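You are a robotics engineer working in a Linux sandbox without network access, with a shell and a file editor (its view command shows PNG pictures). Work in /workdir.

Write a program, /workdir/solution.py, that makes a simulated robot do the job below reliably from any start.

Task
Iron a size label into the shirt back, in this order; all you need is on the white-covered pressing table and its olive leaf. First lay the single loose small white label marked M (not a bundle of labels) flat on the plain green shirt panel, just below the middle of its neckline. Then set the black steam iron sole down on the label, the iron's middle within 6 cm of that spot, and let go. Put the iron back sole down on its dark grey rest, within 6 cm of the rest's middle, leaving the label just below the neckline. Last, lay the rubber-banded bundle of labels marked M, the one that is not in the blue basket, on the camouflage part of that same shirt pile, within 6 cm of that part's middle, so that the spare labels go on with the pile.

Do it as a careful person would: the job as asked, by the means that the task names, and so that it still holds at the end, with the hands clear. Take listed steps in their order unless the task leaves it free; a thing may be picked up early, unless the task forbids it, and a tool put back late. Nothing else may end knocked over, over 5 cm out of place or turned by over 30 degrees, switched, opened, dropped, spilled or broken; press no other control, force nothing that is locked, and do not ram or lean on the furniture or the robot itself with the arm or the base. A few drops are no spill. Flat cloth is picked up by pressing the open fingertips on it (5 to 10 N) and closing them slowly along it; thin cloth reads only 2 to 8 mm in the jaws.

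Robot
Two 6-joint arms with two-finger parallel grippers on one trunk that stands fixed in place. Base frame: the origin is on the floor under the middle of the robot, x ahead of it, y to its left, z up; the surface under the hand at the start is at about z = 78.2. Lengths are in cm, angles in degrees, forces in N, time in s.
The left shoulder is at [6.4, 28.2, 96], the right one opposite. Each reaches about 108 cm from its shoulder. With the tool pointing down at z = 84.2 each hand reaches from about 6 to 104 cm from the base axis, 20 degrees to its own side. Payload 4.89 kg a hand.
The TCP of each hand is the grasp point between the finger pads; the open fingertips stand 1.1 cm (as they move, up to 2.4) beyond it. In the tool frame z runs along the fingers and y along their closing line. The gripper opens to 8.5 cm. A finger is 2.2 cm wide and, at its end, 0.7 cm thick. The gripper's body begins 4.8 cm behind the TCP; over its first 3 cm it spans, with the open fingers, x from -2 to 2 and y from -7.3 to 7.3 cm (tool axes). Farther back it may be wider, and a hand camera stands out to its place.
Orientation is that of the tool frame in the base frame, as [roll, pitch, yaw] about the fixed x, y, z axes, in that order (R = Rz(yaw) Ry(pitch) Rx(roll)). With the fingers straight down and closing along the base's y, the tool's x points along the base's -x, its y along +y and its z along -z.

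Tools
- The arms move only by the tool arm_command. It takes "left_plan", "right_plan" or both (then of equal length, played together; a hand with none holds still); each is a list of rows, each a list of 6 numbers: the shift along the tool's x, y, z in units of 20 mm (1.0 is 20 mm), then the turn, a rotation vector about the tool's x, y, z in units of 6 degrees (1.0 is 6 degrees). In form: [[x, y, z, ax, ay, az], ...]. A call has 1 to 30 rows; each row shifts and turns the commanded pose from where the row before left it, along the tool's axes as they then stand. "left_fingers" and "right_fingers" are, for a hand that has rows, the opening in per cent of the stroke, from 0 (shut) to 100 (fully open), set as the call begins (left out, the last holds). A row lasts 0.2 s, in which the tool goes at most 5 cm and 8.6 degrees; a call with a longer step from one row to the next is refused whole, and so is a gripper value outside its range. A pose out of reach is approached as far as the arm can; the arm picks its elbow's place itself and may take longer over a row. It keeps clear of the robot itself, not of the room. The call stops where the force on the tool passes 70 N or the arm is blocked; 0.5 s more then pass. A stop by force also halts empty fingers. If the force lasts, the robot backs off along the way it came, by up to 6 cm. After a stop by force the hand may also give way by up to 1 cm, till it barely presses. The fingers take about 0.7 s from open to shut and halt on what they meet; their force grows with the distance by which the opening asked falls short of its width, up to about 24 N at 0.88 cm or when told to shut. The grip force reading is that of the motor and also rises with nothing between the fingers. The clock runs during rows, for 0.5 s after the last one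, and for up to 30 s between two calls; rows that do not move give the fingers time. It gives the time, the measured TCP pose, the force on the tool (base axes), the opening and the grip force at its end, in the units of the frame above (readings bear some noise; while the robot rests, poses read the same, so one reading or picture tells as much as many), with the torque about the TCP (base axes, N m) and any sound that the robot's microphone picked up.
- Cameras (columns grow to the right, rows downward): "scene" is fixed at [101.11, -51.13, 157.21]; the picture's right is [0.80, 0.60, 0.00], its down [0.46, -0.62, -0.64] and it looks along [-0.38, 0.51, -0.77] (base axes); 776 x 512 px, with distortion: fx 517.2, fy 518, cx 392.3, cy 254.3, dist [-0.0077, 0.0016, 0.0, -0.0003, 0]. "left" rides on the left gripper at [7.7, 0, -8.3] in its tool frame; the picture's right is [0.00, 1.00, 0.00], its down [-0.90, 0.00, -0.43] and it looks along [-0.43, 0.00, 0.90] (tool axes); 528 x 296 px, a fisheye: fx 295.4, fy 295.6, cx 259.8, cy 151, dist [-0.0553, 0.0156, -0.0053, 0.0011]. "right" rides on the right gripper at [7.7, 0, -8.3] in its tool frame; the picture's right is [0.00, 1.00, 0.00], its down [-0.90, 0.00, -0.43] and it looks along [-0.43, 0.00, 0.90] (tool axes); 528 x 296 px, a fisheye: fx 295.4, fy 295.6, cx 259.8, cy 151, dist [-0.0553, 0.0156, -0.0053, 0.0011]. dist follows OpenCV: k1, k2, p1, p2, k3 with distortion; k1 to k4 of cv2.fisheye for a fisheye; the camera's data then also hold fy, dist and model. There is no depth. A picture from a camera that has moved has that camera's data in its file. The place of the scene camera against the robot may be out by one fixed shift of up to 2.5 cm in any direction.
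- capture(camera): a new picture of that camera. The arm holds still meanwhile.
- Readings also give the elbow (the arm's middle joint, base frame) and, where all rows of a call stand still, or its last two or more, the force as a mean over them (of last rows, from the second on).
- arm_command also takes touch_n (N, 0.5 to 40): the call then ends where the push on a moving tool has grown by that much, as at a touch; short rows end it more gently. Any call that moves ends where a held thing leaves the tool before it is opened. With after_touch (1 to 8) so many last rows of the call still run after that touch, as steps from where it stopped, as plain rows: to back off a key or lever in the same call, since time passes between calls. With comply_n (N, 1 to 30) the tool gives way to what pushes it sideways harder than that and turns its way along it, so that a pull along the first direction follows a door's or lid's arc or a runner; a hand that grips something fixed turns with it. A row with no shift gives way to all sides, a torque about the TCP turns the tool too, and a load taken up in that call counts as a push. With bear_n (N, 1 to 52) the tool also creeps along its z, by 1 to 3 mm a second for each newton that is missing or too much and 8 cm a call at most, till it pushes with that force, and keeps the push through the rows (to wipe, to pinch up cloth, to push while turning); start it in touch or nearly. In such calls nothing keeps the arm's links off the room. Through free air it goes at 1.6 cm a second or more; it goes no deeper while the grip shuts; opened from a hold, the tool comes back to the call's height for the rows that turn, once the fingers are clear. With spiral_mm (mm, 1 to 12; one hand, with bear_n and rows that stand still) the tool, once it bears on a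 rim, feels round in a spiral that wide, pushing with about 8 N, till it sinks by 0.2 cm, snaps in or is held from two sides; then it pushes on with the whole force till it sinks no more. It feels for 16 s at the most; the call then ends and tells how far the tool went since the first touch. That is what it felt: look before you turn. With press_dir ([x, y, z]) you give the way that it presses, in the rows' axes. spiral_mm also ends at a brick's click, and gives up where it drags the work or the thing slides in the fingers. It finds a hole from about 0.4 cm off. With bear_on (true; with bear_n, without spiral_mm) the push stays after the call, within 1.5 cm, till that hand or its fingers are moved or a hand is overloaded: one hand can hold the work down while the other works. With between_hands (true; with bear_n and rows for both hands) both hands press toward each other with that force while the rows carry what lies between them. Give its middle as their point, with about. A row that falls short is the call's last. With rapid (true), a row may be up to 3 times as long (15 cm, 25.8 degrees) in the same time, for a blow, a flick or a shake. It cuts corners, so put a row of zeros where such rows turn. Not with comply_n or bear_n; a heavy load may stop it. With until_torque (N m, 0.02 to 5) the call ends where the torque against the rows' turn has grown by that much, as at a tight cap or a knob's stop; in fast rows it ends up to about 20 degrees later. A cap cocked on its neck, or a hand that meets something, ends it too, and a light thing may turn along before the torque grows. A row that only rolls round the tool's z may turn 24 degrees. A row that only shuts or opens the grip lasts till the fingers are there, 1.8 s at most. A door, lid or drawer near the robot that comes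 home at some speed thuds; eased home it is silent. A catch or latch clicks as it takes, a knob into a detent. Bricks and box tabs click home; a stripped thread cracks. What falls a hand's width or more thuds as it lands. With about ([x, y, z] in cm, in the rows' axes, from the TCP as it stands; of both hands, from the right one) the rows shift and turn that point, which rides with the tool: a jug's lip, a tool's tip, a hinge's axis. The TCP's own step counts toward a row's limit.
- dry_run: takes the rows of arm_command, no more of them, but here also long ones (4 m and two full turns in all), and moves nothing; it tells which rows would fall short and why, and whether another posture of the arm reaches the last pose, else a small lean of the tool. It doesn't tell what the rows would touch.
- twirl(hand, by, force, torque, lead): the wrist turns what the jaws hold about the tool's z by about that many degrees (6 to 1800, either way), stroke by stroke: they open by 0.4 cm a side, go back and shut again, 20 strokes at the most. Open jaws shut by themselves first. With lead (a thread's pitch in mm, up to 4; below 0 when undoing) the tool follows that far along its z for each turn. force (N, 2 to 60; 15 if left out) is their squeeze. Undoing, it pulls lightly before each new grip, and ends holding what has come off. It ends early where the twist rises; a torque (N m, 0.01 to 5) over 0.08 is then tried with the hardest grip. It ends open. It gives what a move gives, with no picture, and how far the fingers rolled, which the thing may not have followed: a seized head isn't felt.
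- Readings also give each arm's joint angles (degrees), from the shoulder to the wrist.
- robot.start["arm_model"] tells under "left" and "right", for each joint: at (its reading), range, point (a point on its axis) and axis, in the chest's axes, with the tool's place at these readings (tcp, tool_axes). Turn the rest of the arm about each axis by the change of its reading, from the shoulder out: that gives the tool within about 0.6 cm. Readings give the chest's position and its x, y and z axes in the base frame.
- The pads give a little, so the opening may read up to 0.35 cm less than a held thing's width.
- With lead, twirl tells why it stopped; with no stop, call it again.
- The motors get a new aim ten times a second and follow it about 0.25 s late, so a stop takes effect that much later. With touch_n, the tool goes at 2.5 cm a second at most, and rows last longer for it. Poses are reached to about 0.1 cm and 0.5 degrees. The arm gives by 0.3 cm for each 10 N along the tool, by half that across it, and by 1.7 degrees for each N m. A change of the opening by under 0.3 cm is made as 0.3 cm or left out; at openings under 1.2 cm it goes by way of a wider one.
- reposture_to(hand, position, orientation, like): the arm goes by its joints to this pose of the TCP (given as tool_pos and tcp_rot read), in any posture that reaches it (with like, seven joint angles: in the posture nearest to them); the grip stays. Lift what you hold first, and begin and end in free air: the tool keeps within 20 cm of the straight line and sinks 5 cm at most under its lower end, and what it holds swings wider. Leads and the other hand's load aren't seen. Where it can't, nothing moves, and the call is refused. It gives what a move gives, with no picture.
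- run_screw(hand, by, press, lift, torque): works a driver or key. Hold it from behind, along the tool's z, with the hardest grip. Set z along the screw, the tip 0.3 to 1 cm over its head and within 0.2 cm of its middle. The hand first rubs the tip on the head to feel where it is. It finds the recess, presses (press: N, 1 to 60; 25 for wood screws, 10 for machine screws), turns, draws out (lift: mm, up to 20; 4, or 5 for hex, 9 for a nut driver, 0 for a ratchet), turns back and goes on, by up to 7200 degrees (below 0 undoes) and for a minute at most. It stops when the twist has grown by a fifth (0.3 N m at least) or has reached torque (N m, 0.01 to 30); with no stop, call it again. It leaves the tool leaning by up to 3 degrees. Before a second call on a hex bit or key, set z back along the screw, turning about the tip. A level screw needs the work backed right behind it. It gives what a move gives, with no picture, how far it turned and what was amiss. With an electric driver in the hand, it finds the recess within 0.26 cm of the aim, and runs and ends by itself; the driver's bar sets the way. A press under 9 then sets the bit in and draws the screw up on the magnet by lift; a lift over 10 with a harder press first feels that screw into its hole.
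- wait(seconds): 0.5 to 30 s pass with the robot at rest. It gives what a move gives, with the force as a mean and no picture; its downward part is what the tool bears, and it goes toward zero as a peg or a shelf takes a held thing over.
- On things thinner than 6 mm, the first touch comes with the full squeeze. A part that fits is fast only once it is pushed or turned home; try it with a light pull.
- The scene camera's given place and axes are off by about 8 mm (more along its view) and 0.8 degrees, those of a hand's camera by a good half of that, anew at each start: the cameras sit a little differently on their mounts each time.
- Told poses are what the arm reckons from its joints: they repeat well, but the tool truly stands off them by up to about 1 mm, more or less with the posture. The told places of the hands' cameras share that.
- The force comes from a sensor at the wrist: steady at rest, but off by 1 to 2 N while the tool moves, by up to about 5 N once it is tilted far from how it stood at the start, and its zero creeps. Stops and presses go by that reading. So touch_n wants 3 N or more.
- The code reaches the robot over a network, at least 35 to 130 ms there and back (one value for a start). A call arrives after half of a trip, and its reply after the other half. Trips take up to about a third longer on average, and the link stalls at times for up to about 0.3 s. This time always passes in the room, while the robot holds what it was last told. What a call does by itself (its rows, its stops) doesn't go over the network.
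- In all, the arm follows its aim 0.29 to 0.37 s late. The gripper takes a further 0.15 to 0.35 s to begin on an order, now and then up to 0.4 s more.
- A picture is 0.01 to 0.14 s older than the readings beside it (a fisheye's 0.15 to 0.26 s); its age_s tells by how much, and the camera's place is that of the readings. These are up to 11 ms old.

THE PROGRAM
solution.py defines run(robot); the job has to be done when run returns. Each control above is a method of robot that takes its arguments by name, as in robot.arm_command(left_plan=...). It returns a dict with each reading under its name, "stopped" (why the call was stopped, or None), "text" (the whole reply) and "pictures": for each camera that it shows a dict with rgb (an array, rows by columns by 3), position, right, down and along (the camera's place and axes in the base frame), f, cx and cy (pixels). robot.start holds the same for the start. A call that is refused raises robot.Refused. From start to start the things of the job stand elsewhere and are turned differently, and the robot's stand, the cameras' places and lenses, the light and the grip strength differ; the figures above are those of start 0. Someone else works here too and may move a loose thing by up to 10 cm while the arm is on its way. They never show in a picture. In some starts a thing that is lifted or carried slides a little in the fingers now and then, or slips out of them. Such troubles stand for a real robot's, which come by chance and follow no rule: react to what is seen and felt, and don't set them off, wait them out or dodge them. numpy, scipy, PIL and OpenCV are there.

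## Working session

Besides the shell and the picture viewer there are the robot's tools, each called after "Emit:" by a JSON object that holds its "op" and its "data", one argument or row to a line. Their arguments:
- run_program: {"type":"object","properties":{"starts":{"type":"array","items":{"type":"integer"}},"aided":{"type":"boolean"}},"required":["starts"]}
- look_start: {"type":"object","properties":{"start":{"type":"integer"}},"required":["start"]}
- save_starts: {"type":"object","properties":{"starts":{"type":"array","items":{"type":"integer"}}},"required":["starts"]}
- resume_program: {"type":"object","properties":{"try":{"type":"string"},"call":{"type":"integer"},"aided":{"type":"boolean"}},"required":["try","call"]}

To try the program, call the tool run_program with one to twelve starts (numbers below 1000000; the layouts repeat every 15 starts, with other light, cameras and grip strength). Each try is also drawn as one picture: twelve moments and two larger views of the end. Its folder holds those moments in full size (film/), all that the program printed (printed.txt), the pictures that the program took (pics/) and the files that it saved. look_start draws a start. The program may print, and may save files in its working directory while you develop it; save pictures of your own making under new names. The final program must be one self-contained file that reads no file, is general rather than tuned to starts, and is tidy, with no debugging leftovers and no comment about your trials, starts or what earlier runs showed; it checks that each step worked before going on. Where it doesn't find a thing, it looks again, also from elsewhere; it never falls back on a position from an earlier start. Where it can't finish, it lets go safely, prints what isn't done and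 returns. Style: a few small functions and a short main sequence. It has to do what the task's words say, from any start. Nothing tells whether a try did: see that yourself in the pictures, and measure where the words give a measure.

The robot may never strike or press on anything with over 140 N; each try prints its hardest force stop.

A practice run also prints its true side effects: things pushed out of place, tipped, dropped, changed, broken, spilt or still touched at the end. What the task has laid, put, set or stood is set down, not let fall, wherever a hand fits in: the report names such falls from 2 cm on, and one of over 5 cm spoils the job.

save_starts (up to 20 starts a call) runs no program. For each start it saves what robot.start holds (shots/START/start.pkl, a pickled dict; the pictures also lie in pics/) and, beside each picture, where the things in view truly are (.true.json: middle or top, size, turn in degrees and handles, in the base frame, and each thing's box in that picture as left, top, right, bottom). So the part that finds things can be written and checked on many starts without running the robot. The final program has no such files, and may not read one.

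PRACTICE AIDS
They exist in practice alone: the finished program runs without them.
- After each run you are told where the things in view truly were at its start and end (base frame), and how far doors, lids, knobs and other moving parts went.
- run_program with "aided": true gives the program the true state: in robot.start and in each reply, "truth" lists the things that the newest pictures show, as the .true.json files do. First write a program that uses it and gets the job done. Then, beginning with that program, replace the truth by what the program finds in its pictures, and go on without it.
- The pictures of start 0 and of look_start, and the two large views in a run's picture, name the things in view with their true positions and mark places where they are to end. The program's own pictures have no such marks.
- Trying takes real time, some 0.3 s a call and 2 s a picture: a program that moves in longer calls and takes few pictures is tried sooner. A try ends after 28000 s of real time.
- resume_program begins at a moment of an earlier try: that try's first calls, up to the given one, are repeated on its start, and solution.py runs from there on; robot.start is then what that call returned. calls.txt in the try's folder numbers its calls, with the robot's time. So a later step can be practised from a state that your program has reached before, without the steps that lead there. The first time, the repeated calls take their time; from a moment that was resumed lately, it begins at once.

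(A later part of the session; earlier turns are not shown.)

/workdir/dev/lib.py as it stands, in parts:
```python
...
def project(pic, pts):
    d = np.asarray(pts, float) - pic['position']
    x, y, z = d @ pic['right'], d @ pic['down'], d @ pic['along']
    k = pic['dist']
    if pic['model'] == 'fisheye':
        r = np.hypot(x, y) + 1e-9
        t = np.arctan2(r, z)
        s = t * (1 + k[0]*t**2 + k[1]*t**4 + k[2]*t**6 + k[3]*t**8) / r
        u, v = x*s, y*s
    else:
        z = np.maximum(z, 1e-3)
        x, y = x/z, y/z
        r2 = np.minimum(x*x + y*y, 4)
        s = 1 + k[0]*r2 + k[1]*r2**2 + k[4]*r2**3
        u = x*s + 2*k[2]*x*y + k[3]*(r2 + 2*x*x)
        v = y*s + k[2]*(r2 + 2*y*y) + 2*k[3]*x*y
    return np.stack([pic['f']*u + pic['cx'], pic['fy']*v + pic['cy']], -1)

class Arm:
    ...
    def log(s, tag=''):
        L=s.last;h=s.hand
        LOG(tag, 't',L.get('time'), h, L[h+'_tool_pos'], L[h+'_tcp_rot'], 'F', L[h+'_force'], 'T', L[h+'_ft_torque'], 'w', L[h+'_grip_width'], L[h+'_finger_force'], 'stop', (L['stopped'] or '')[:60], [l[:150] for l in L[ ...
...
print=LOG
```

View /workdir/pics/v.png

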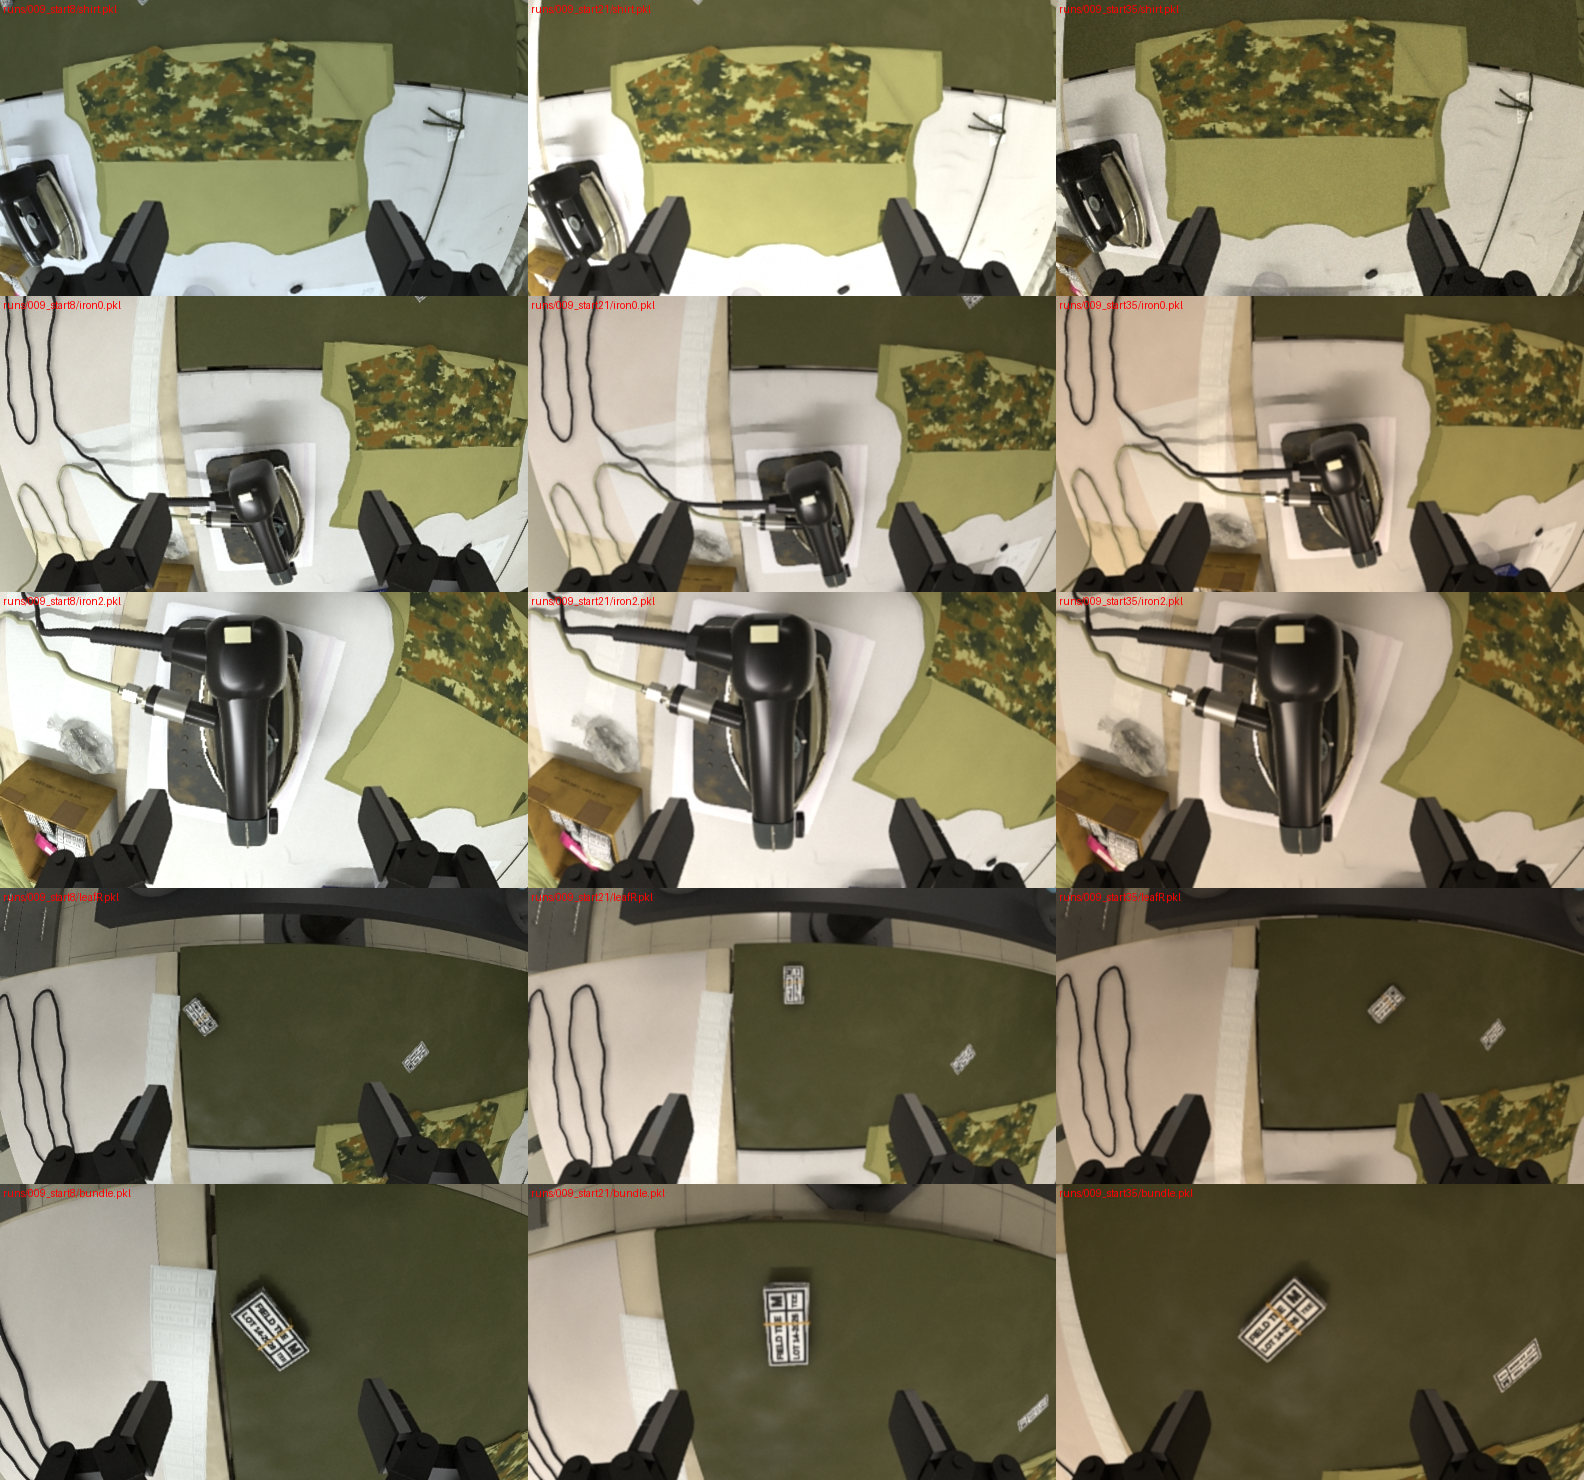

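```bash
cd /workdir; cat > dev/vision.py <<'E'
"""Iron a size label into the shirt back, then lay the spare labels on the pile.

Lengths are in cm, angles in degrees, forces in N; places are in the base frame.
"""
from collections import namedtuple
from itertools import product

import cv2
import numpy as np
from scipy.ndimage import map_coordinates
from scipy.optimize import minimize
from scipy.spatial.transform import Rotation

TABLE = 78.0                 # height of the pressing table and its leaf
TIP = 2.4                    # nearly shut fingertips stand this far beyond the TCP
BUNDLE_HEIGHT = 1.6
REST_SIZE = (24.8, 14.4, 1.1)
HANDLE_HEIGHT = 12.6         # axis of the iron's handle over its sole
STICKER = (-9.4, -0.4, 1.6)  # cream sticker on the iron's heel, from the handle's middle

Place = namedtuple("Place", "xy yaw")
Tag = namedtuple("Tag", "xy yaw length width banded")
Shirt = namedtuple("Shirt", "neck yaw camouflage")


# ---------------------------------------------------------------- geometry

def turn(vector, yaw):
    """The plane vector(s) turned by yaw."""
    c, s = np.cos(np.radians(yaw)), np.sin(np.radians(yaw))
    return np.asarray(vector, float) @ np.array([[c, s], [-s, c]])


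def heading(vector):
    return float(np.degrees(np.arctan2(vector[1], vector[0])))


def wrap(angle, period=360.0):
    return (angle + period / 2) % period - period / 2


def gap(a, b):
    return float(np.hypot(a[0] - b[0], a[1] - b[1]))


def at(xy, z):
    """Plane point(s) lifted to the height z."""
    xy = np.asarray(xy, float)[..., :2]
    return np.concatenate([xy, np.full(xy.shape[:-1] + (1,), z)], axis=-1)


def down(yaw=0.0, lean=0.0):
    """Fingers down and closing across yaw; a positive lean tips them forward along yaw."""
    return Rotation.from_euler("ZY", [yaw, 180.0 - lean], degrees=True)


# ---------------------------------------------------------------- pictures

def project(picture, points):
    """Pixels (column, row) of base-frame points in a hand camera's fisheye picture."""
    ray = np.asarray(points, float) - picture["position"]
    x, y, z = (ray @ picture[axis] for axis in ("right", "down", "along"))
    radius = np.hypot(x, y) + 1e-9
    angle = np.minimum(np.arctan2(radius, z), 1.5)
    scale = angle * np.polyval([*picture["dist"][::-1], 1.0], angle ** 2) / radius
    return np.stack([picture["f"] * x * scale + picture["cx"],
                     picture["fy"] * y * scale + picture["cy"]], axis=-1)


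def sample(image, picture, points):
    pixels = project(picture, points)
    return map_coordinates(image, [pixels[..., 1], pixels[..., 0]], order=1, mode="nearest")


def mount_error(picture, pos, rot):
    """The camera's shift on its mount (tool axes), found from the outline of the open fingertips."""
    shade = np.log(cv2.GaussianBlur(picture["rgb"][..., 1].astype(np.float32), (0, 0), 1.2) + 20)
    edges = [((1.1, 4.3, 1.1), (1.1, 4.9, 1.1), (0, 0, 1)),
             ((1.0, 4.25, 1.1), (-1.0, 4.25, 1.1), (0, -0.7, 0.7)),
             ((-1.1, 4.25, 1.0), (-1.1, 4.25, -2.0), (0, -1, 0))]
    line = np.concatenate([np.linspace(a, b, 10) for a, b, _ in edges])
    out = np.repeat([0.1 * np.array(n) for _, _, n in edges], 10, axis=0)
    outer, inner = (pos + rot.apply(np.vstack([p, p * (1, -1, 1)])) for p in (line + out, line - out))

    def cost(shift):
        moved = rot.apply(shift)[..., None, :]
        return np.mean(sample(shade, picture, inner - moved) - sample(shade, picture, outer - moved), axis=-1)

    shifts = np.array(list(product(np.arange(-1.0, 1.01, 0.125), repeat=3)))
    best = shifts[np.argmin(cost(shifts))]
    simplex = np.vstack([best, best + 0.1 * np.eye(3)])
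    return minimize(cost, best, method="Nelder-Mead", options={"initial_simplex": simplex}).x


def free_pixels(picture, pos, rot, opening):
    """Mask of the pixels that the hand's own fingers do not cover."""
    free = np.ones(picture["rgb"].shape[:2], np.uint8)
    tip = TIP + 0.3 - 1.3 * (opening / 8.5) ** 3
    for side in (1, -1):
        spans = ((-1.4, 1.4), (side * (opening / 2 - 0.2), side * (opening / 2 + 1.5)), (-4.5, tip))
        corners = np.array([*product(*spans), (1.4, side * 8.5, -2.0), (-1.4, side * 8.5, -4.5)])
        cv2.fillConvexPoly(free, cv2.convexHull(project(picture, pos + rot.apply(corners)).astype(np.int32)), 0)
    return free


class TopView:
    """A white-balanced picture laid flat on the plane z; columns run along x, rows along y."""

    def __init__(self, picture, centre, reach, z, cell):
        self.cell = cell
        self.origin = np.asarray(centre[:2], float) - reach
        steps = np.arange(0, 2 * reach, cell)
        self.xy = self.origin + np.stack(np.meshgrid(steps, steps), axis=-1)
        rgb = picture["rgb"].astype(np.float32)
        white = rgb[rgb[..., 2] >= np.percentile(rgb[..., 2], 99.7)].mean(axis=0)
        pixels = project(picture, at(self.xy, z)).astype(np.float32)
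        self.seen = cv2.remap(picture["free"], pixels, None, cv2.INTER_NEAREST) > 0
        self.rgb = cv2.remap(rgb / white, pixels, None, cv2.INTER_LINEAR, borderMode=cv2.BORDER_REPLICATE)
        self.red, self.green, self.blue = cv2.split(self.rgb)
        soft = cv2.GaussianBlur(self.rgb, (0, 0), 1.5)
        self.cloth = self.seen & (soft[..., 2] < 0.8 * soft[..., 1])

    def shape(self, mask, operation, size):
        """A morphological operation with a disc of the given diameter."""
        across = int(size / self.cell) | 1
        disc = cv2.getStructuringElement(cv2.MORPH_ELLIPSE, (across, across))
        return cv2.morphologyEx(mask.astype(np.uint8), operation, disc) > 0

    def blobs(self, mask, least, most=np.inf):
        """Connected parts of a mask with an area (cm^2) in the range, largest first."""
        _, index, stats, _ = cv2.connectedComponentsWithStats(mask.astype(np.uint8))
        areas = stats[:, cv2.CC_STAT_AREA] * self.cell ** 2
        return [index == i for i in np.argsort(-areas) if i and least <= areas[i] <= most]

    def ring(self, blob, near, far):
        return self.shape(blob, cv2.MORPH_DILATE, 2 * far) & ~self.shape(blob, cv2.MORPH_DILATE, 2 * near)

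    def box(self, mask):
        """Middle, direction of the long side, length and width of a mask."""
        middle, (length, width), yaw = cv2.minAreaRect(self.xy[mask].astype(np.float32))
        if length < width:
            length, width, yaw = width, length, yaw + 90
        return np.array(middle), wrap(yaw, 180), length, width


# ---------------------------------------------------------------- finding things

def find_tags(picture, centre, reach, z=TABLE):
    """Labels and label bundles lying on cloth: small white oblongs with dark print."""
    view = TopView(picture, centre, reach, z, 0.08 if reach < 20 else 0.2)
    white = view.seen & (view.blue > 0.42) & (view.blue > 0.83 * view.green)
    pale = view.shape(white, cv2.MORPH_CLOSE, 1.0)
    small = pale & ~view.shape(view.shape(pale, cv2.MORPH_OPEN, 5.0), cv2.MORPH_DILATE, 0.6)
    tags = []
    for blob in view.blobs(view.shape(small, cv2.MORPH_OPEN, 1.2), 4.0, 32.0):
        around = view.ring(blob, 0.5, 1.5)
        if view.cloth[around].mean() < 0.5 or not view.seen[view.ring(blob, 0.1, 0.4)].all():
            continue
        xy, yaw, length, width = view.box(white & view.shape(blob, cv2.MORPH_DILATE, 0.6))
        if length < 8.5 and width < 5.0:
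            tags.append(Tag(xy, yaw, length, width, band_strength(view, xy, yaw)))
    return tags


def band_strength(view, xy, yaw):
    """How much more orange the best stripe across a tag's middle is than the rest of it."""
    local = turn(view.xy - xy, -yaw)
    warmth = (view.red - view.blue) / (view.red + view.blue + 0.2)
    stripes = [warmth[(abs(local[..., 0] - u) < 0.15) & (abs(local[..., 1]) < 0.9)].mean()
               for u in np.arange(-1.3, 1.31, 0.1)]
    return float(max(stripes) - np.percentile(stripes, 30))


def find_shirt(picture, centre):
    """The middle of the neckline, the way it opens, and the middle of the camouflage part."""
    view = TopView(picture, centre, 55.0, TABLE + 0.2, 0.25)
    green = np.clip(view.green * 200, 0, 255).astype(np.uint8)
    speckle = view.cloth & (cv2.absdiff(cv2.medianBlur(green, 3), cv2.medianBlur(green, 15)) > 12)
    mottled = cv2.blur(speckle.astype(np.float32), (17, 17)) > 0.15
    patterned = view.blobs(view.shape(view.shape(mottled, cv2.MORPH_CLOSE, 3.0), cv2.MORPH_OPEN, 7.0), 250.0)
    plain = view.blobs(view.shape(view.cloth & (view.green > 0.45), cv2.MORPH_OPEN, 2.0), 300.0)
    if not patterned or not plain:
        return None
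    camouflage = view.xy[patterned[0]].mean(axis=0)
    outlines, _ = cv2.findContours(plain[0].astype(np.uint8), cv2.RETR_EXTERNAL, cv2.CHAIN_APPROX_NONE)
    hull = cv2.fillConvexPoly(np.zeros_like(green), cv2.convexHull(np.vstack(outlines)), 1) > 0
    for notch in view.blobs(view.shape(hull & ~plain[0], cv2.MORPH_OPEN, 1.0), 20.0, 110.0):
        xy, yaw, length, depth = view.box(notch)
        bare = view.seen & ~view.cloth & (view.blue > 0.5)
        if 10.0 < length < 22.0 and 2.5 < depth < 8.0 and bare[notch].mean() > 0.7:
            away = heading(xy - camouflage)
            yaw = away + wrap(yaw + 90 - away, 180)
            return Shirt(xy - turn((depth / 2, 0), yaw), yaw, camouflage)
    return None


def find_iron(picture, centre, reach, sole):
    """The middle of the iron's handle and the way its nose points; sole is the height it stands at."""
    handle = sole + HANDLE_HEIGHT
    view = TopView(picture, centre, reach, handle + STICKER[2], 0.1)
    cream = view.seen & (view.green > 0.55) & (view.blue < 0.93 * view.green)
    grey = cv2.morphologyEx(picture["rgb"][..., 1], cv2.MORPH_OPEN, np.ones((5, 5), np.uint8))
    shade = np.log(np.clip(grey / np.percentile(grey, 90), 0.12, 0.6))
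    best, best_score = None, 0.5
    for blob in view.blobs(view.shape(cream, cv2.MORPH_OPEN, 0.5), 0.8, 3.5):
        if np.mean(view.green[view.ring(blob, 0.25, 0.6)] < 0.35) < 0.6:
            continue
        sticker = view.xy[blob].mean(axis=0)
        for yaw in np.arange(-180, 180, 0.5):
            place = Place(sticker - turn(STICKER[:2], yaw), yaw)
            score = handle_contrast(shade, picture, place, handle)
            if score > best_score:
                best, best_score = place, score
    return best, best_score


def handle_contrast(shade, picture, place, z):
    """How much darker the iron's heel and handle would be than their flanks if it stood at place."""
    along = np.arange(-9.0, 8.6, 0.5)[:, None]
    half = np.where(along < -5.5, 2.8, np.where(along < 5.3, 1.7, 1.9))

    def strip(across):
        local = np.stack(np.broadcast_arrays(along, np.hstack([across, -across])), axis=-1)
        return sample(shade, picture, at(place.xy + turn(local, place.yaw), z)).mean()

    return strip(half + [0.25, 0.6, 1.0]) - strip(half - [0.25, 0.7, 1.3])


def find_rest(picture, centre):
    """The dark oblong rest on its white paper; the iron may hide a part of it."""
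    view = TopView(picture, centre, 32.0, TABLE + REST_SIZE[2], 0.25)
    lightness = np.where(view.seen, np.clip((view.blue - 0.45) * 5, -1, 1), 0).astype(np.float32)
    steps = np.arange(-17, 17.1, view.cell)
    grid = np.stack(np.meshgrid(steps, steps), axis=-1)
    near = np.linalg.norm(view.xy - centre[:2], axis=-1) < 16.0
    best, best_score = None, 0.9
    for yaw in np.arange(-90, 90, 2.0):
        outside = np.max(abs(turn(grid, -yaw)) - np.array(REST_SIZE[:2]) / 2, axis=-1)
        border, rim = (outside > 0) & (outside < 1.5), (outside <= 0) & (outside > -1.5)
        score = cv2.filter2D(lightness, -1, border / border.sum() - rim / rim.sum()) * near
        if score.max() > best_score:
            best, best_score = Place(view.xy.reshape(-1, 2)[score.argmax()], yaw), score.max()
    return best, best_score
E
cat > dev/ev.py <<'E'
import sys,pickle,json,glob,time
sys.path.insert(0,'dev')
from vision import *
np.set_printoptions(precision=2,suppress=True,sign=' ')
def pose(s,h): return np.array(s[h+'_tool_pos']),Rotation.from_euler('xyz',s[h+'_tcp_rot'],degrees=True)
def truth(i):
    T={}
    for c in('scene','left','right'):
        for t in json.load(open(f'shots/{i}/pics/000_{c}.true.json'))['things']: T.setdefault(t['name'],t)
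    return T
def prep(p,s,h,d):
    # tool pose of a later picture from the fixed mount
    p0=s['pictures'][h]; pos0,rot0=pose(s,h)
    C=lambda p: Rotation.from_matrix(np.stack([p['right'],p['down'],p['along']],1))
    rot=C(p)*C(p0).inv()*rot0; pos=p['position']-rot.apply(rot0.inv().apply(p0['position']-pos0))
    p=dict(p,position=p['position']+rot.apply(d)); p['free']=free_pixels(p,pos,rot,8.5); return p
if __name__=='__main__':
  for i in (8,21,33,35,37):
    s=pickle.load(open(f'shots/{i}/start.pkl','rb')); T=truth(i)
    d={h:mount_error(s['pictures'][h],*pose(s,h)) for h in('left','right')}
    print('==',i,d)
    def P(n):
        r=pickle.load(open(f'runs/009_start{i}/{n}.pkl','rb')); h,p=list(r['pictures'].items())[0]; return prep(p,s,h,d[h])
    c=np.array(T['size label']['centre'][:2]); b=np.array(T['rubber-banded label bundle']['centre'][:2]); by=T['rubber-banded label bundle']['yaw']
    for n,ce,re,z in(('leafL',(40,24),55,78),('leafR',(40,-24),55,78),('label',c,14,78),('bundle',b,14,79.6)):
        o=[]
        for t in find_tags(P(n),ce,re,z):
            k,ref,y=min((('L',c,-47.8),('B',b,by)),key=lambda a:gap(a[1],t.xy)); o.append(f'{k}{t.xy-ref} {wrap(t.yaw-y,180):.0f} {t.length:.1f}x{t.width:.1f} b{t.banded:.2f}')
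        print(n,*o,sep='  ')
    g=np.array(T['panel neck area']['top'][:2]); sh=find_shirt(P('shirt'),(70,24))
    print('shirt',sh and (sh.neck-g,round(sh.yaw),sh.camouflage-g+[20.5,2.3]))
    h=np.array(T['steam iron']['handles'][0][:2]); r=np.array(T['iron rest']['centre'][:2])
    for n in('iron0','iron1','iron2','iron3'):
        a,sc=find_iron(P(n),h,30,79.1); rr,s2=find_rest(P(n),h)
        print(n,a and f'{turn(a.xy-h,-17)} {a.yaw-17} {sc:.2f}','rest',rr and f'{rr.xy-r} {rr.yaw-8} {s2:.2f}')
E
time python3 dev/ev.py
```

```text
== 8 {'left': array([-0.23, -0.31,  0.41]), 'right': array([ 0.09, -0.17, -0.28])}
leafL
leafR  B[-0.62 -0.15] 1 6.1x3.1 b0.11  L[-1.1   0.08] 1 6.0x3.0 b0.00
label  L[-0.11 -0.04] 0 5.8x2.9 b0.00
bundle  B[-0.23 -0.03] 1 5.8x2.9 b0.16
shirt (array([ 3.71,  1.76]), 1, array([-0.1 ,  1.69]))
iron0 None rest [-1.15  0.7 ] 0.0 1.10
iron1 None rest [-0.4   0.45] 2.0 1.04
iron2 None rest None
iron3 None rest None
== 21 {'left': array([-0.17,  0.08, -0.08]), 'right': array([ 0.05, -0.12,  0.5 ])}
leafL  B[-0.8 -0.9] -2 6.2x3.2 b0.06  L[-0.69  0.18] -0 6.0x3.1 b0.00
leafR  B[-0.9 -0. ] -2 6.0x3.0 b0.10  L[-0.81 -0.24] -2 5.9x2.9 b0.00
label  L[-0.03  0.01] -1 5.9x2.9 b0.00
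bundle  B[-0.49 -0.04] -1 6.1x2.9 b0.17
shirt (array([ 4.24,  1.22]), 2, array([-0.35, -0.39]))
iron0 None rest [-1.4 -0.3] 0.0 1.14
iron1 None rest [-0.65  0.2 ] 2.0 1.03
iron2 None rest [-0.9  -0.05] 0.0 0.97
iron3 None rest None
== 33 {'left': array([-0.48,  0.03,  0.11]), 'right': array([ 0.19, -0.18,  0.8 ])}
leafL  B[-0.07 -0.79] -2 6.5x3.6 b0.08  L[-0.19  0.01] -1 6.1x3.2 b0.00
leafR  B[ 0.08  0.43] -1 6.2x3.6 b0.09  L[-0.06  0.18] 1 6.1x3.1 b0.00
label  L[-0.08 -0.27] -0 5.9x2.9 b0.01
bundle  B[-0.29  0.03] -1 6.2x3.1 b0.16  L[-0.47 -1.  ] -0 5.4x2.7 b0.00
shirt (array([ 4.75,  1.45]), 0, array([ 0.01, -0.7 ]))
iron0 None rest [-0.4  0.2] 0.0 1.11
iron1 None rest [ 0.1  0.2] 0.0 0.95
iron2 None rest [-0.4  0.2] 0.0 0.92
iron3 None rest None
== 35 {'left': array([ 0.46,  0.11, -0.07]), 'right': array([-0.04,  0.35,  0.68])}
leafL  B[-0.35 -0.95] 1 6.1x3.7 b0.07  L[-0.59 -0.11] -1 5.9x3.0 b0.01
leafR  B[-0.45 -0.05] 1 6.1x2.8 b0.10  L[-0.64 -0.29] 1 5.8x2.9 b0.00
label  L[-0.24 -0.08] -1 5.8x2.9 b0.01
bundle  B[-0.12 -0.  ] 1 5.8x2.9 b0.16
shirt (array([ 4.24,  0.97]), 2, array([ 0.63,  5.16]))
iron0 None rest [-0.65 -0.3 ] 0.0 1.14
iron1 None rest [-0.15 -0.05] 0.0 1.00
iron2 None rest [-0.4  -0.05] 0.0 0.98
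iron3 None rest None
== 37 {'left': array([-0.14,  0.6 ,  0.24]), 'right': array([-0.51,  0.45,  0.24])}
leafL  B[ 0.3 -1.5] -3 6.0x3.4 b0.08  L[-0.04 -0.19] 1 6.0x3.1 b0.00
leafR  B[ 0.01 -0.16] -0 6.3x3.1 b0.07  L[-0.28 -0.58] 1 5.8x2.9 b0.01
label  L[ 0.04 -0.12] -1 6.0x3.0 b0.01
bundle  B[-0.11 -0.06] -0 5.8x2.9 b0.18
shirt (array([ 4.95,  0.95]), 2, array([ 0.74, -0.11]))
iron0 None rest [-0.15 -0.3 ] 0.0 1.12
iron1 None rest [ 0.1  -0.05] 0.0 0.97
iron2 None rest [-0.4  -0.05] 0.0 0.92
iron3 None rest None
real	0m10.140s
user	0m9.985s
sys	0m0.340s
```

```bash
cd /workdir; cat dev/vision.py; cat dev/ev.py
```

```text
"""Iron a size label into the shirt back, then lay the spare labels on the pile.

Lengths are in cm, angles in degrees, forces in N; places are in the base frame.
"""
from collections import namedtuple
from itertools import product

import cv2
import numpy as np
from scipy.ndimage import map_coordinates
from scipy.optimize import minimize
from scipy.spatial.transform import Rotation

TABLE = 78.0                 # height of the pressing table and its leaf
TIP = 2.4                    # nearly shut fingertips stand this far beyond the TCP
BUNDLE_HEIGHT = 1.6
REST_SIZE = (24.8, 14.4, 1.1)
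HANDLE_HEIGHT = 12.6         # axis of the iron's handle over its sole
STICKER = (-9.4, -0.4, 1.6)  # cream sticker on the iron's heel, from the handle's middle

Place = namedtuple("Place", "xy yaw")
Tag = namedtuple("Tag", "xy yaw length width banded")
Shirt = namedtuple("Shirt", "neck yaw camouflage")


# ---------------------------------------------------------------- geometry

def turn(vector, yaw):
    """The plane vector(s) turned by yaw."""
    c, s = np.cos(np.radians(yaw)), np.sin(np.radians(yaw))
    return np.asarray(vector, float) @ np.array([[c, s], [-s, c]])


def heading(vector):
    return float(np.degrees(np.arctan2(vector[1], vector[0])))


def wrap(angle, period=360.0):
    return (angle + period / 2) % period - period / 2


def gap(a, b):
    return float(np.hypot(a[0] - b[0], a[1] - b[1]))


def at(xy, z):
    """Plane point(s) lifted to the height z."""
    xy = np.asarray(xy, float)[..., :2]
    return np.concatenate([xy, np.full(xy.shape[:-1] + (1,), z)], axis=-1)


def down(yaw=0.0, lean=0.0):
    """Fingers down and closing across yaw; a positive lean tips them forward along yaw."""
    return Rotation.from_euler("ZY", [yaw, 180.0 - lean], degrees=True)


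# ---------------------------------------------------------------- pictures

def project(picture, points):
    """Pixels (column, row) of base-frame points in a hand camera's fisheye picture."""
    ray = np.asarray(points, float) - picture["position"]
    x, y, z = (ray @ picture[axis] for axis in ("right", "down", "along"))
    radius = np.hypot(x, y) + 1e-9
    angle = np.minimum(np.arctan2(radius, z), 1.5)
    scale = angle * np.polyval([*picture["dist"][::-1], 1.0], angle ** 2) / radius
    return np.stack([picture["f"] * x * scale + picture["cx"],
                     picture["fy"] * y * scale + picture["cy"]], axis=-1)


def sample(image, picture, points):
    pixels = project(picture, points)
    return map_coordinates(image, [pixels[..., 1], pixels[..., 0]], order=1, mode="nearest")


def mount_error(picture, pos, rot):
    """The camera's shift on its mount (tool axes), found from the outline of the open fingertips."""
    shade = np.log(cv2.GaussianBlur(picture["rgb"][..., 1].astype(np.float32), (0, 0), 1.2) + 20)
    edges = [((1.1, 4.3, 1.1), (1.1, 4.9, 1.1), (0, 0, 1)),
             ((1.0, 4.25, 1.1), (-1.0, 4.25, 1.1), (0, -0.7, 0.7)),
             ((-1.1, 4.25, 1.0), (-1.1, 4.25, -2.0), (0, -1, 0))]
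    line = np.concatenate([np.linspace(a, b, 10) for a, b, _ in edges])
    out = np.repeat([0.1 * np.array(n) for _, _, n in edges], 10, axis=0)
    outer, inner = (pos + rot.apply(np.vstack([p, p * (1, -1, 1)])) for p in (line + out, line - out))

    def cost(shift):
        moved = rot.apply(shift)[..., None, :]
        return np.mean(sample(shade, picture, inner - moved) - sample(shade, picture, outer - moved), axis=-1)

    shifts = np.array(list(product(np.arange(-1.0, 1.01, 0.125), repeat=3)))
    best = shifts[np.argmin(cost(shifts))]
    simplex = np.vstack([best, best + 0.1 * np.eye(3)])
    return minimize(cost, best, method="Nelder-Mead", options={"initial_simplex": simplex}).x


def free_pixels(picture, pos, rot, opening):
    """Mask of the pixels that the hand's own fingers do not cover."""
    free = np.ones(picture["rgb"].shape[:2], np.uint8)
    tip = TIP + 0.3 - 1.3 * (opening / 8.5) ** 3
    for side in (1, -1):
        spans = ((-1.4, 1.4), (side * (opening / 2 - 0.2), side * (opening / 2 + 1.5)), (-4.5, tip))
        corners = np.array([*product(*spans), (1.4, side * 8.5, -2.0), (-1.4, side * 8.5, -4.5)])
        cv2.fillConvexPoly(free, cv2.convexHull(project(picture, pos + rot.apply(corners)).astype(np.int32)), 0)
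    return free


class TopView:
    """A white-balanced picture laid flat on the plane z; columns run along x, rows along y."""

    def __init__(self, picture, centre, reach, z, cell):
        self.cell = cell
        self.origin = np.asarray(centre[:2], float) - reach
        steps = np.arange(0, 2 * reach, cell)
        self.xy = self.origin + np.stack(np.meshgrid(steps, steps), axis=-1)
        rgb = picture["rgb"].astype(np.float32)
        white = rgb[rgb[..., 2] >= np.percentile(rgb[..., 2], 99.7)].mean(axis=0)
        pixels = project(picture, at(self.xy, z)).astype(np.float32)
        self.seen = cv2.remap(picture["free"], pixels, None, cv2.INTER_NEAREST) > 0
        self.rgb = cv2.remap(rgb / white, pixels, None, cv2.INTER_LINEAR, borderMode=cv2.BORDER_REPLICATE)
        self.red, self.green, self.blue = cv2.split(self.rgb)
        soft = cv2.GaussianBlur(self.rgb, (0, 0), 1.5)
        self.cloth = self.seen & (soft[..., 2] < 0.8 * soft[..., 1])

    def shape(self, mask, operation, size):
        """A morphological operation with a disc of the given diameter."""
        across = int(size / self.cell) | 1
        disc = cv2.getStructuringElement(cv2.MORPH_ELLIPSE, (across, across))
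        return cv2.morphologyEx(mask.astype(np.uint8), operation, disc) > 0

    def blobs(self, mask, least, most=np.inf):
        """Connected parts of a mask with an area (cm^2) in the range, largest first."""
        _, index, stats, _ = cv2.connectedComponentsWithStats(mask.astype(np.uint8))
        areas = stats[:, cv2.CC_STAT_AREA] * self.cell ** 2
        return [index == i for i in np.argsort(-areas) if i and least <= areas[i] <= most]

    def ring(self, blob, near, far):
        return self.shape(blob, cv2.MORPH_DILATE, 2 * far) & ~self.shape(blob, cv2.MORPH_DILATE, 2 * near)

    def box(self, mask):
        """Middle, direction of the long side, length and width of a mask."""
        middle, (length, width), yaw = cv2.minAreaRect(self.xy[mask].astype(np.float32))
        if length < width:
            length, width, yaw = width, length, yaw + 90
        return np.array(middle), wrap(yaw, 180), length, width


# ---------------------------------------------------------------- finding things

def find_tags(picture, centre, reach, z=TABLE):
    """Labels and label bundles lying on cloth: small white oblongs with dark print."""
    view = TopView(picture, centre, reach, z, 0.08 if reach < 20 else 0.2)
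    white = view.seen & (view.blue > 0.42) & (view.blue > 0.83 * view.green)
    pale = view.shape(white, cv2.MORPH_CLOSE, 1.0)
    small = pale & ~view.shape(view.shape(pale, cv2.MORPH_OPEN, 5.0), cv2.MORPH_DILATE, 0.6)
    tags = []
    for blob in view.blobs(view.shape(small, cv2.MORPH_OPEN, 1.2), 4.0, 32.0):
        around = view.ring(blob, 0.5, 1.5)
        if view.cloth[around].mean() < 0.5 or not view.seen[view.ring(blob, 0.1, 0.4)].all():
            continue
        xy, yaw, length, width = view.box(white & view.shape(blob, cv2.MORPH_DILATE, 0.6))
        if length < 8.5 and width < 5.0:
            tags.append(Tag(xy, yaw, length, width, band_strength(view, xy, yaw)))
    return tags


def band_strength(view, xy, yaw):
    """How much more orange the best stripe across a tag's middle is than the rest of it."""
    local = turn(view.xy - xy, -yaw)
    warmth = (view.red - view.blue) / (view.red + view.blue + 0.2)
    stripes = [warmth[(abs(local[..., 0] - u) < 0.15) & (abs(local[..., 1]) < 0.9)].mean()
               for u in np.arange(-1.3, 1.31, 0.1)]
    return float(max(stripes) - np.percentile(stripes, 30))


def find_shirt(picture, centre):
    """The middle of the neckline, the way it opens, and the middle of the camouflage part."""
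    view = TopView(picture, centre, 55.0, TABLE + 0.2, 0.25)
    green = np.clip(view.green * 200, 0, 255).astype(np.uint8)
    speckle = view.cloth & (cv2.absdiff(cv2.medianBlur(green, 3), cv2.medianBlur(green, 15)) > 12)
    mottled = cv2.blur(speckle.astype(np.float32), (17, 17)) > 0.15
    patterned = view.blobs(view.shape(view.shape(mottled, cv2.MORPH_CLOSE, 3.0), cv2.MORPH_OPEN, 7.0), 250.0)
    plain = view.blobs(view.shape(view.cloth & (view.green > 0.45), cv2.MORPH_OPEN, 2.0), 300.0)
    if not patterned or not plain:
        return None
    camouflage = view.xy[patterned[0]].mean(axis=0)
    outlines, _ = cv2.findContours(plain[0].astype(np.uint8), cv2.RETR_EXTERNAL, cv2.CHAIN_APPROX_NONE)
    hull = cv2.fillConvexPoly(np.zeros_like(green), cv2.convexHull(np.vstack(outlines)), 1) > 0
    for notch in view.blobs(view.shape(hull & ~plain[0], cv2.MORPH_OPEN, 1.0), 20.0, 110.0):
        xy, yaw, length, depth = view.box(notch)
        bare = view.seen & ~view.cloth & (view.blue > 0.5)
        if 10.0 < length < 22.0 and 2.5 < depth < 8.0 and bare[notch].mean() > 0.7:
            away = heading(xy - camouflage)
            yaw = away + wrap(yaw + 90 - away, 180)
            return Shirt(xy - turn((depth / 2, 0), yaw), yaw, camouflage)
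    return None


def find_iron(picture, centre, reach, sole):
    """The middle of the iron's handle and the way its nose points; sole is the height it stands at."""
    handle = sole + HANDLE_HEIGHT
    view = TopView(picture, centre, reach, handle + STICKER[2], 0.1)
    cream = view.seen & (view.green > 0.55) & (view.blue < 0.93 * view.green)
    grey = cv2.morphologyEx(picture["rgb"][..., 1], cv2.MORPH_OPEN, np.ones((5, 5), np.uint8))
    shade = np.log(np.clip(grey / np.percentile(grey, 90), 0.12, 0.6))
    best, best_score = None, 0.5
    for blob in view.blobs(view.shape(cream, cv2.MORPH_OPEN, 0.5), 0.8, 3.5):
        if np.mean(view.green[view.ring(blob, 0.25, 0.6)] < 0.35) < 0.6:
            continue
        sticker = view.xy[blob].mean(axis=0)
        for yaw in np.arange(-180, 180, 0.5):
            place = Place(sticker - turn(STICKER[:2], yaw), yaw)
            score = handle_contrast(shade, picture, place, handle)
            if score > best_score:
                best, best_score = place, score
    return best, best_score


def handle_contrast(shade, picture, place, z):
    """How much darker the iron's heel and handle would be than their flanks if it stood at place."""
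    along = np.arange(-9.0, 8.6, 0.5)[:, None]
    half = np.where(along < -5.5, 2.8, np.where(along < 5.3, 1.7, 1.9))

    def strip(across):
        local = np.stack(np.broadcast_arrays(along, np.hstack([across, -across])), axis=-1)
        return sample(shade, picture, at(place.xy + turn(local, place.yaw), z)).mean()

    return strip(half + [0.25, 0.6, 1.0]) - strip(half - [0.25, 0.7, 1.3])


def find_rest(picture, centre):
    """The dark oblong rest on its white paper; the iron may hide a part of it."""
    view = TopView(picture, centre, 32.0, TABLE + REST_SIZE[2], 0.25)
    lightness = np.where(view.seen, np.clip((view.blue - 0.45) * 5, -1, 1), 0).astype(np.float32)
    steps = np.arange(-17, 17.1, view.cell)
    grid = np.stack(np.meshgrid(steps, steps), axis=-1)
    near = np.linalg.norm(view.xy - centre[:2], axis=-1) < 16.0
    best, best_score = None, 0.9
    for yaw in np.arange(-90, 90, 2.0):
        outside = np.max(abs(turn(grid, -yaw)) - np.array(REST_SIZE[:2]) / 2, axis=-1)
        border, rim = (outside > 0) & (outside < 1.5), (outside <= 0) & (outside > -1.5)
        score = cv2.filter2D(lightness, -1, border / border.sum() - rim / rim.sum()) * near
        if score.max() > best_score:
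            best, best_score = Place(view.xy.reshape(-1, 2)[score.argmax()], yaw), score.max()
    return best, best_score
import sys,pickle,json,glob,time
sys.path.insert(0,'dev')
from vision import *
np.set_printoptions(precision=2,suppress=True,sign=' ')
def pose(s,h): return np.array(s[h+'_tool_pos']),Rotation.from_euler('xyz',s[h+'_tcp_rot'],degrees=True)
def truth(i):
    T={}
    for c in('scene','left','right'):
        for t in json.load(open(f'shots/{i}/pics/000_{c}.true.json'))['things']: T.setdefault(t['name'],t)
    return T
def prep(p,s,h,d):
    # tool pose of a later picture from the fixed mount
    p0=s['pictures'][h]; pos0,rot0=pose(s,h)
    C=lambda p: Rotation.from_matrix(np.stack([p['right'],p['down'],p['along']],1))
    rot=C(p)*C(p0).inv()*rot0; pos=p['position']-rot.apply(rot0.inv().apply(p0['position']-pos0))
    p=dict(p,position=p['position']+rot.apply(d)); p['free']=free_pixels(p,pos,rot,8.5); return p
if __name__=='__main__':
  for i in (8,21,33,35,37):
    s=pickle.load(open(f'shots/{i}/start.pkl','rb')); T=truth(i)
    d={h:mount_error(s['pictures'][h],*pose(s,h)) for h in('left','right')}
    print('==',i,d)
    def P(n):
        r=pickle.load(open(f'runs/009_start{i}/{n}.pkl','rb')); h,p=list(r['pictures'].items())[0]; return prep(p,s,h,d[h])
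    c=np.array(T['size label']['centre'][:2]); b=np.array(T['rubber-banded label bundle']['centre'][:2]); by=T['rubber-banded label bundle']['yaw']
    for n,ce,re,z in(('leafL',(40,24),55,78),('leafR',(40,-24),55,78),('label',c,14,78),('bundle',b,14,79.6)):
        o=[]
        for t in find_tags(P(n),ce,re,z):
            k,ref,y=min((('L',c,-47.8),('B',b,by)),key=lambda a:gap(a[1],t.xy)); o.append(f'{k}{t.xy-ref} {wrap(t.yaw-y,180):.0f} {t.length:.1f}x{t.width:.1f} b{t.banded:.2f}')
        print(n,*o,sep='  ')
    g=np.array(T['panel neck area']['top'][:2]); sh=find_shirt(P('shirt'),(70,24))
    print('shirt',sh and (sh.neck-g,round(sh.yaw),sh.camouflage-g+[20.5,2.3]))
    h=np.array(T['steam iron']['handles'][0][:2]); r=np.array(T['iron rest']['centre'][:2])
    for n in('iron0','iron1','iron2','iron3'):
        a,sc=find_iron(P(n),h,30,79.1); rr,s2=find_rest(P(n),h)
        print(n,a and f'{turn(a.xy-h,-17)} {a.yaw-17} {sc:.2f}','rest',rr and f'{rr.xy-r} {rr.yaw-8} {s2:.2f}')
```

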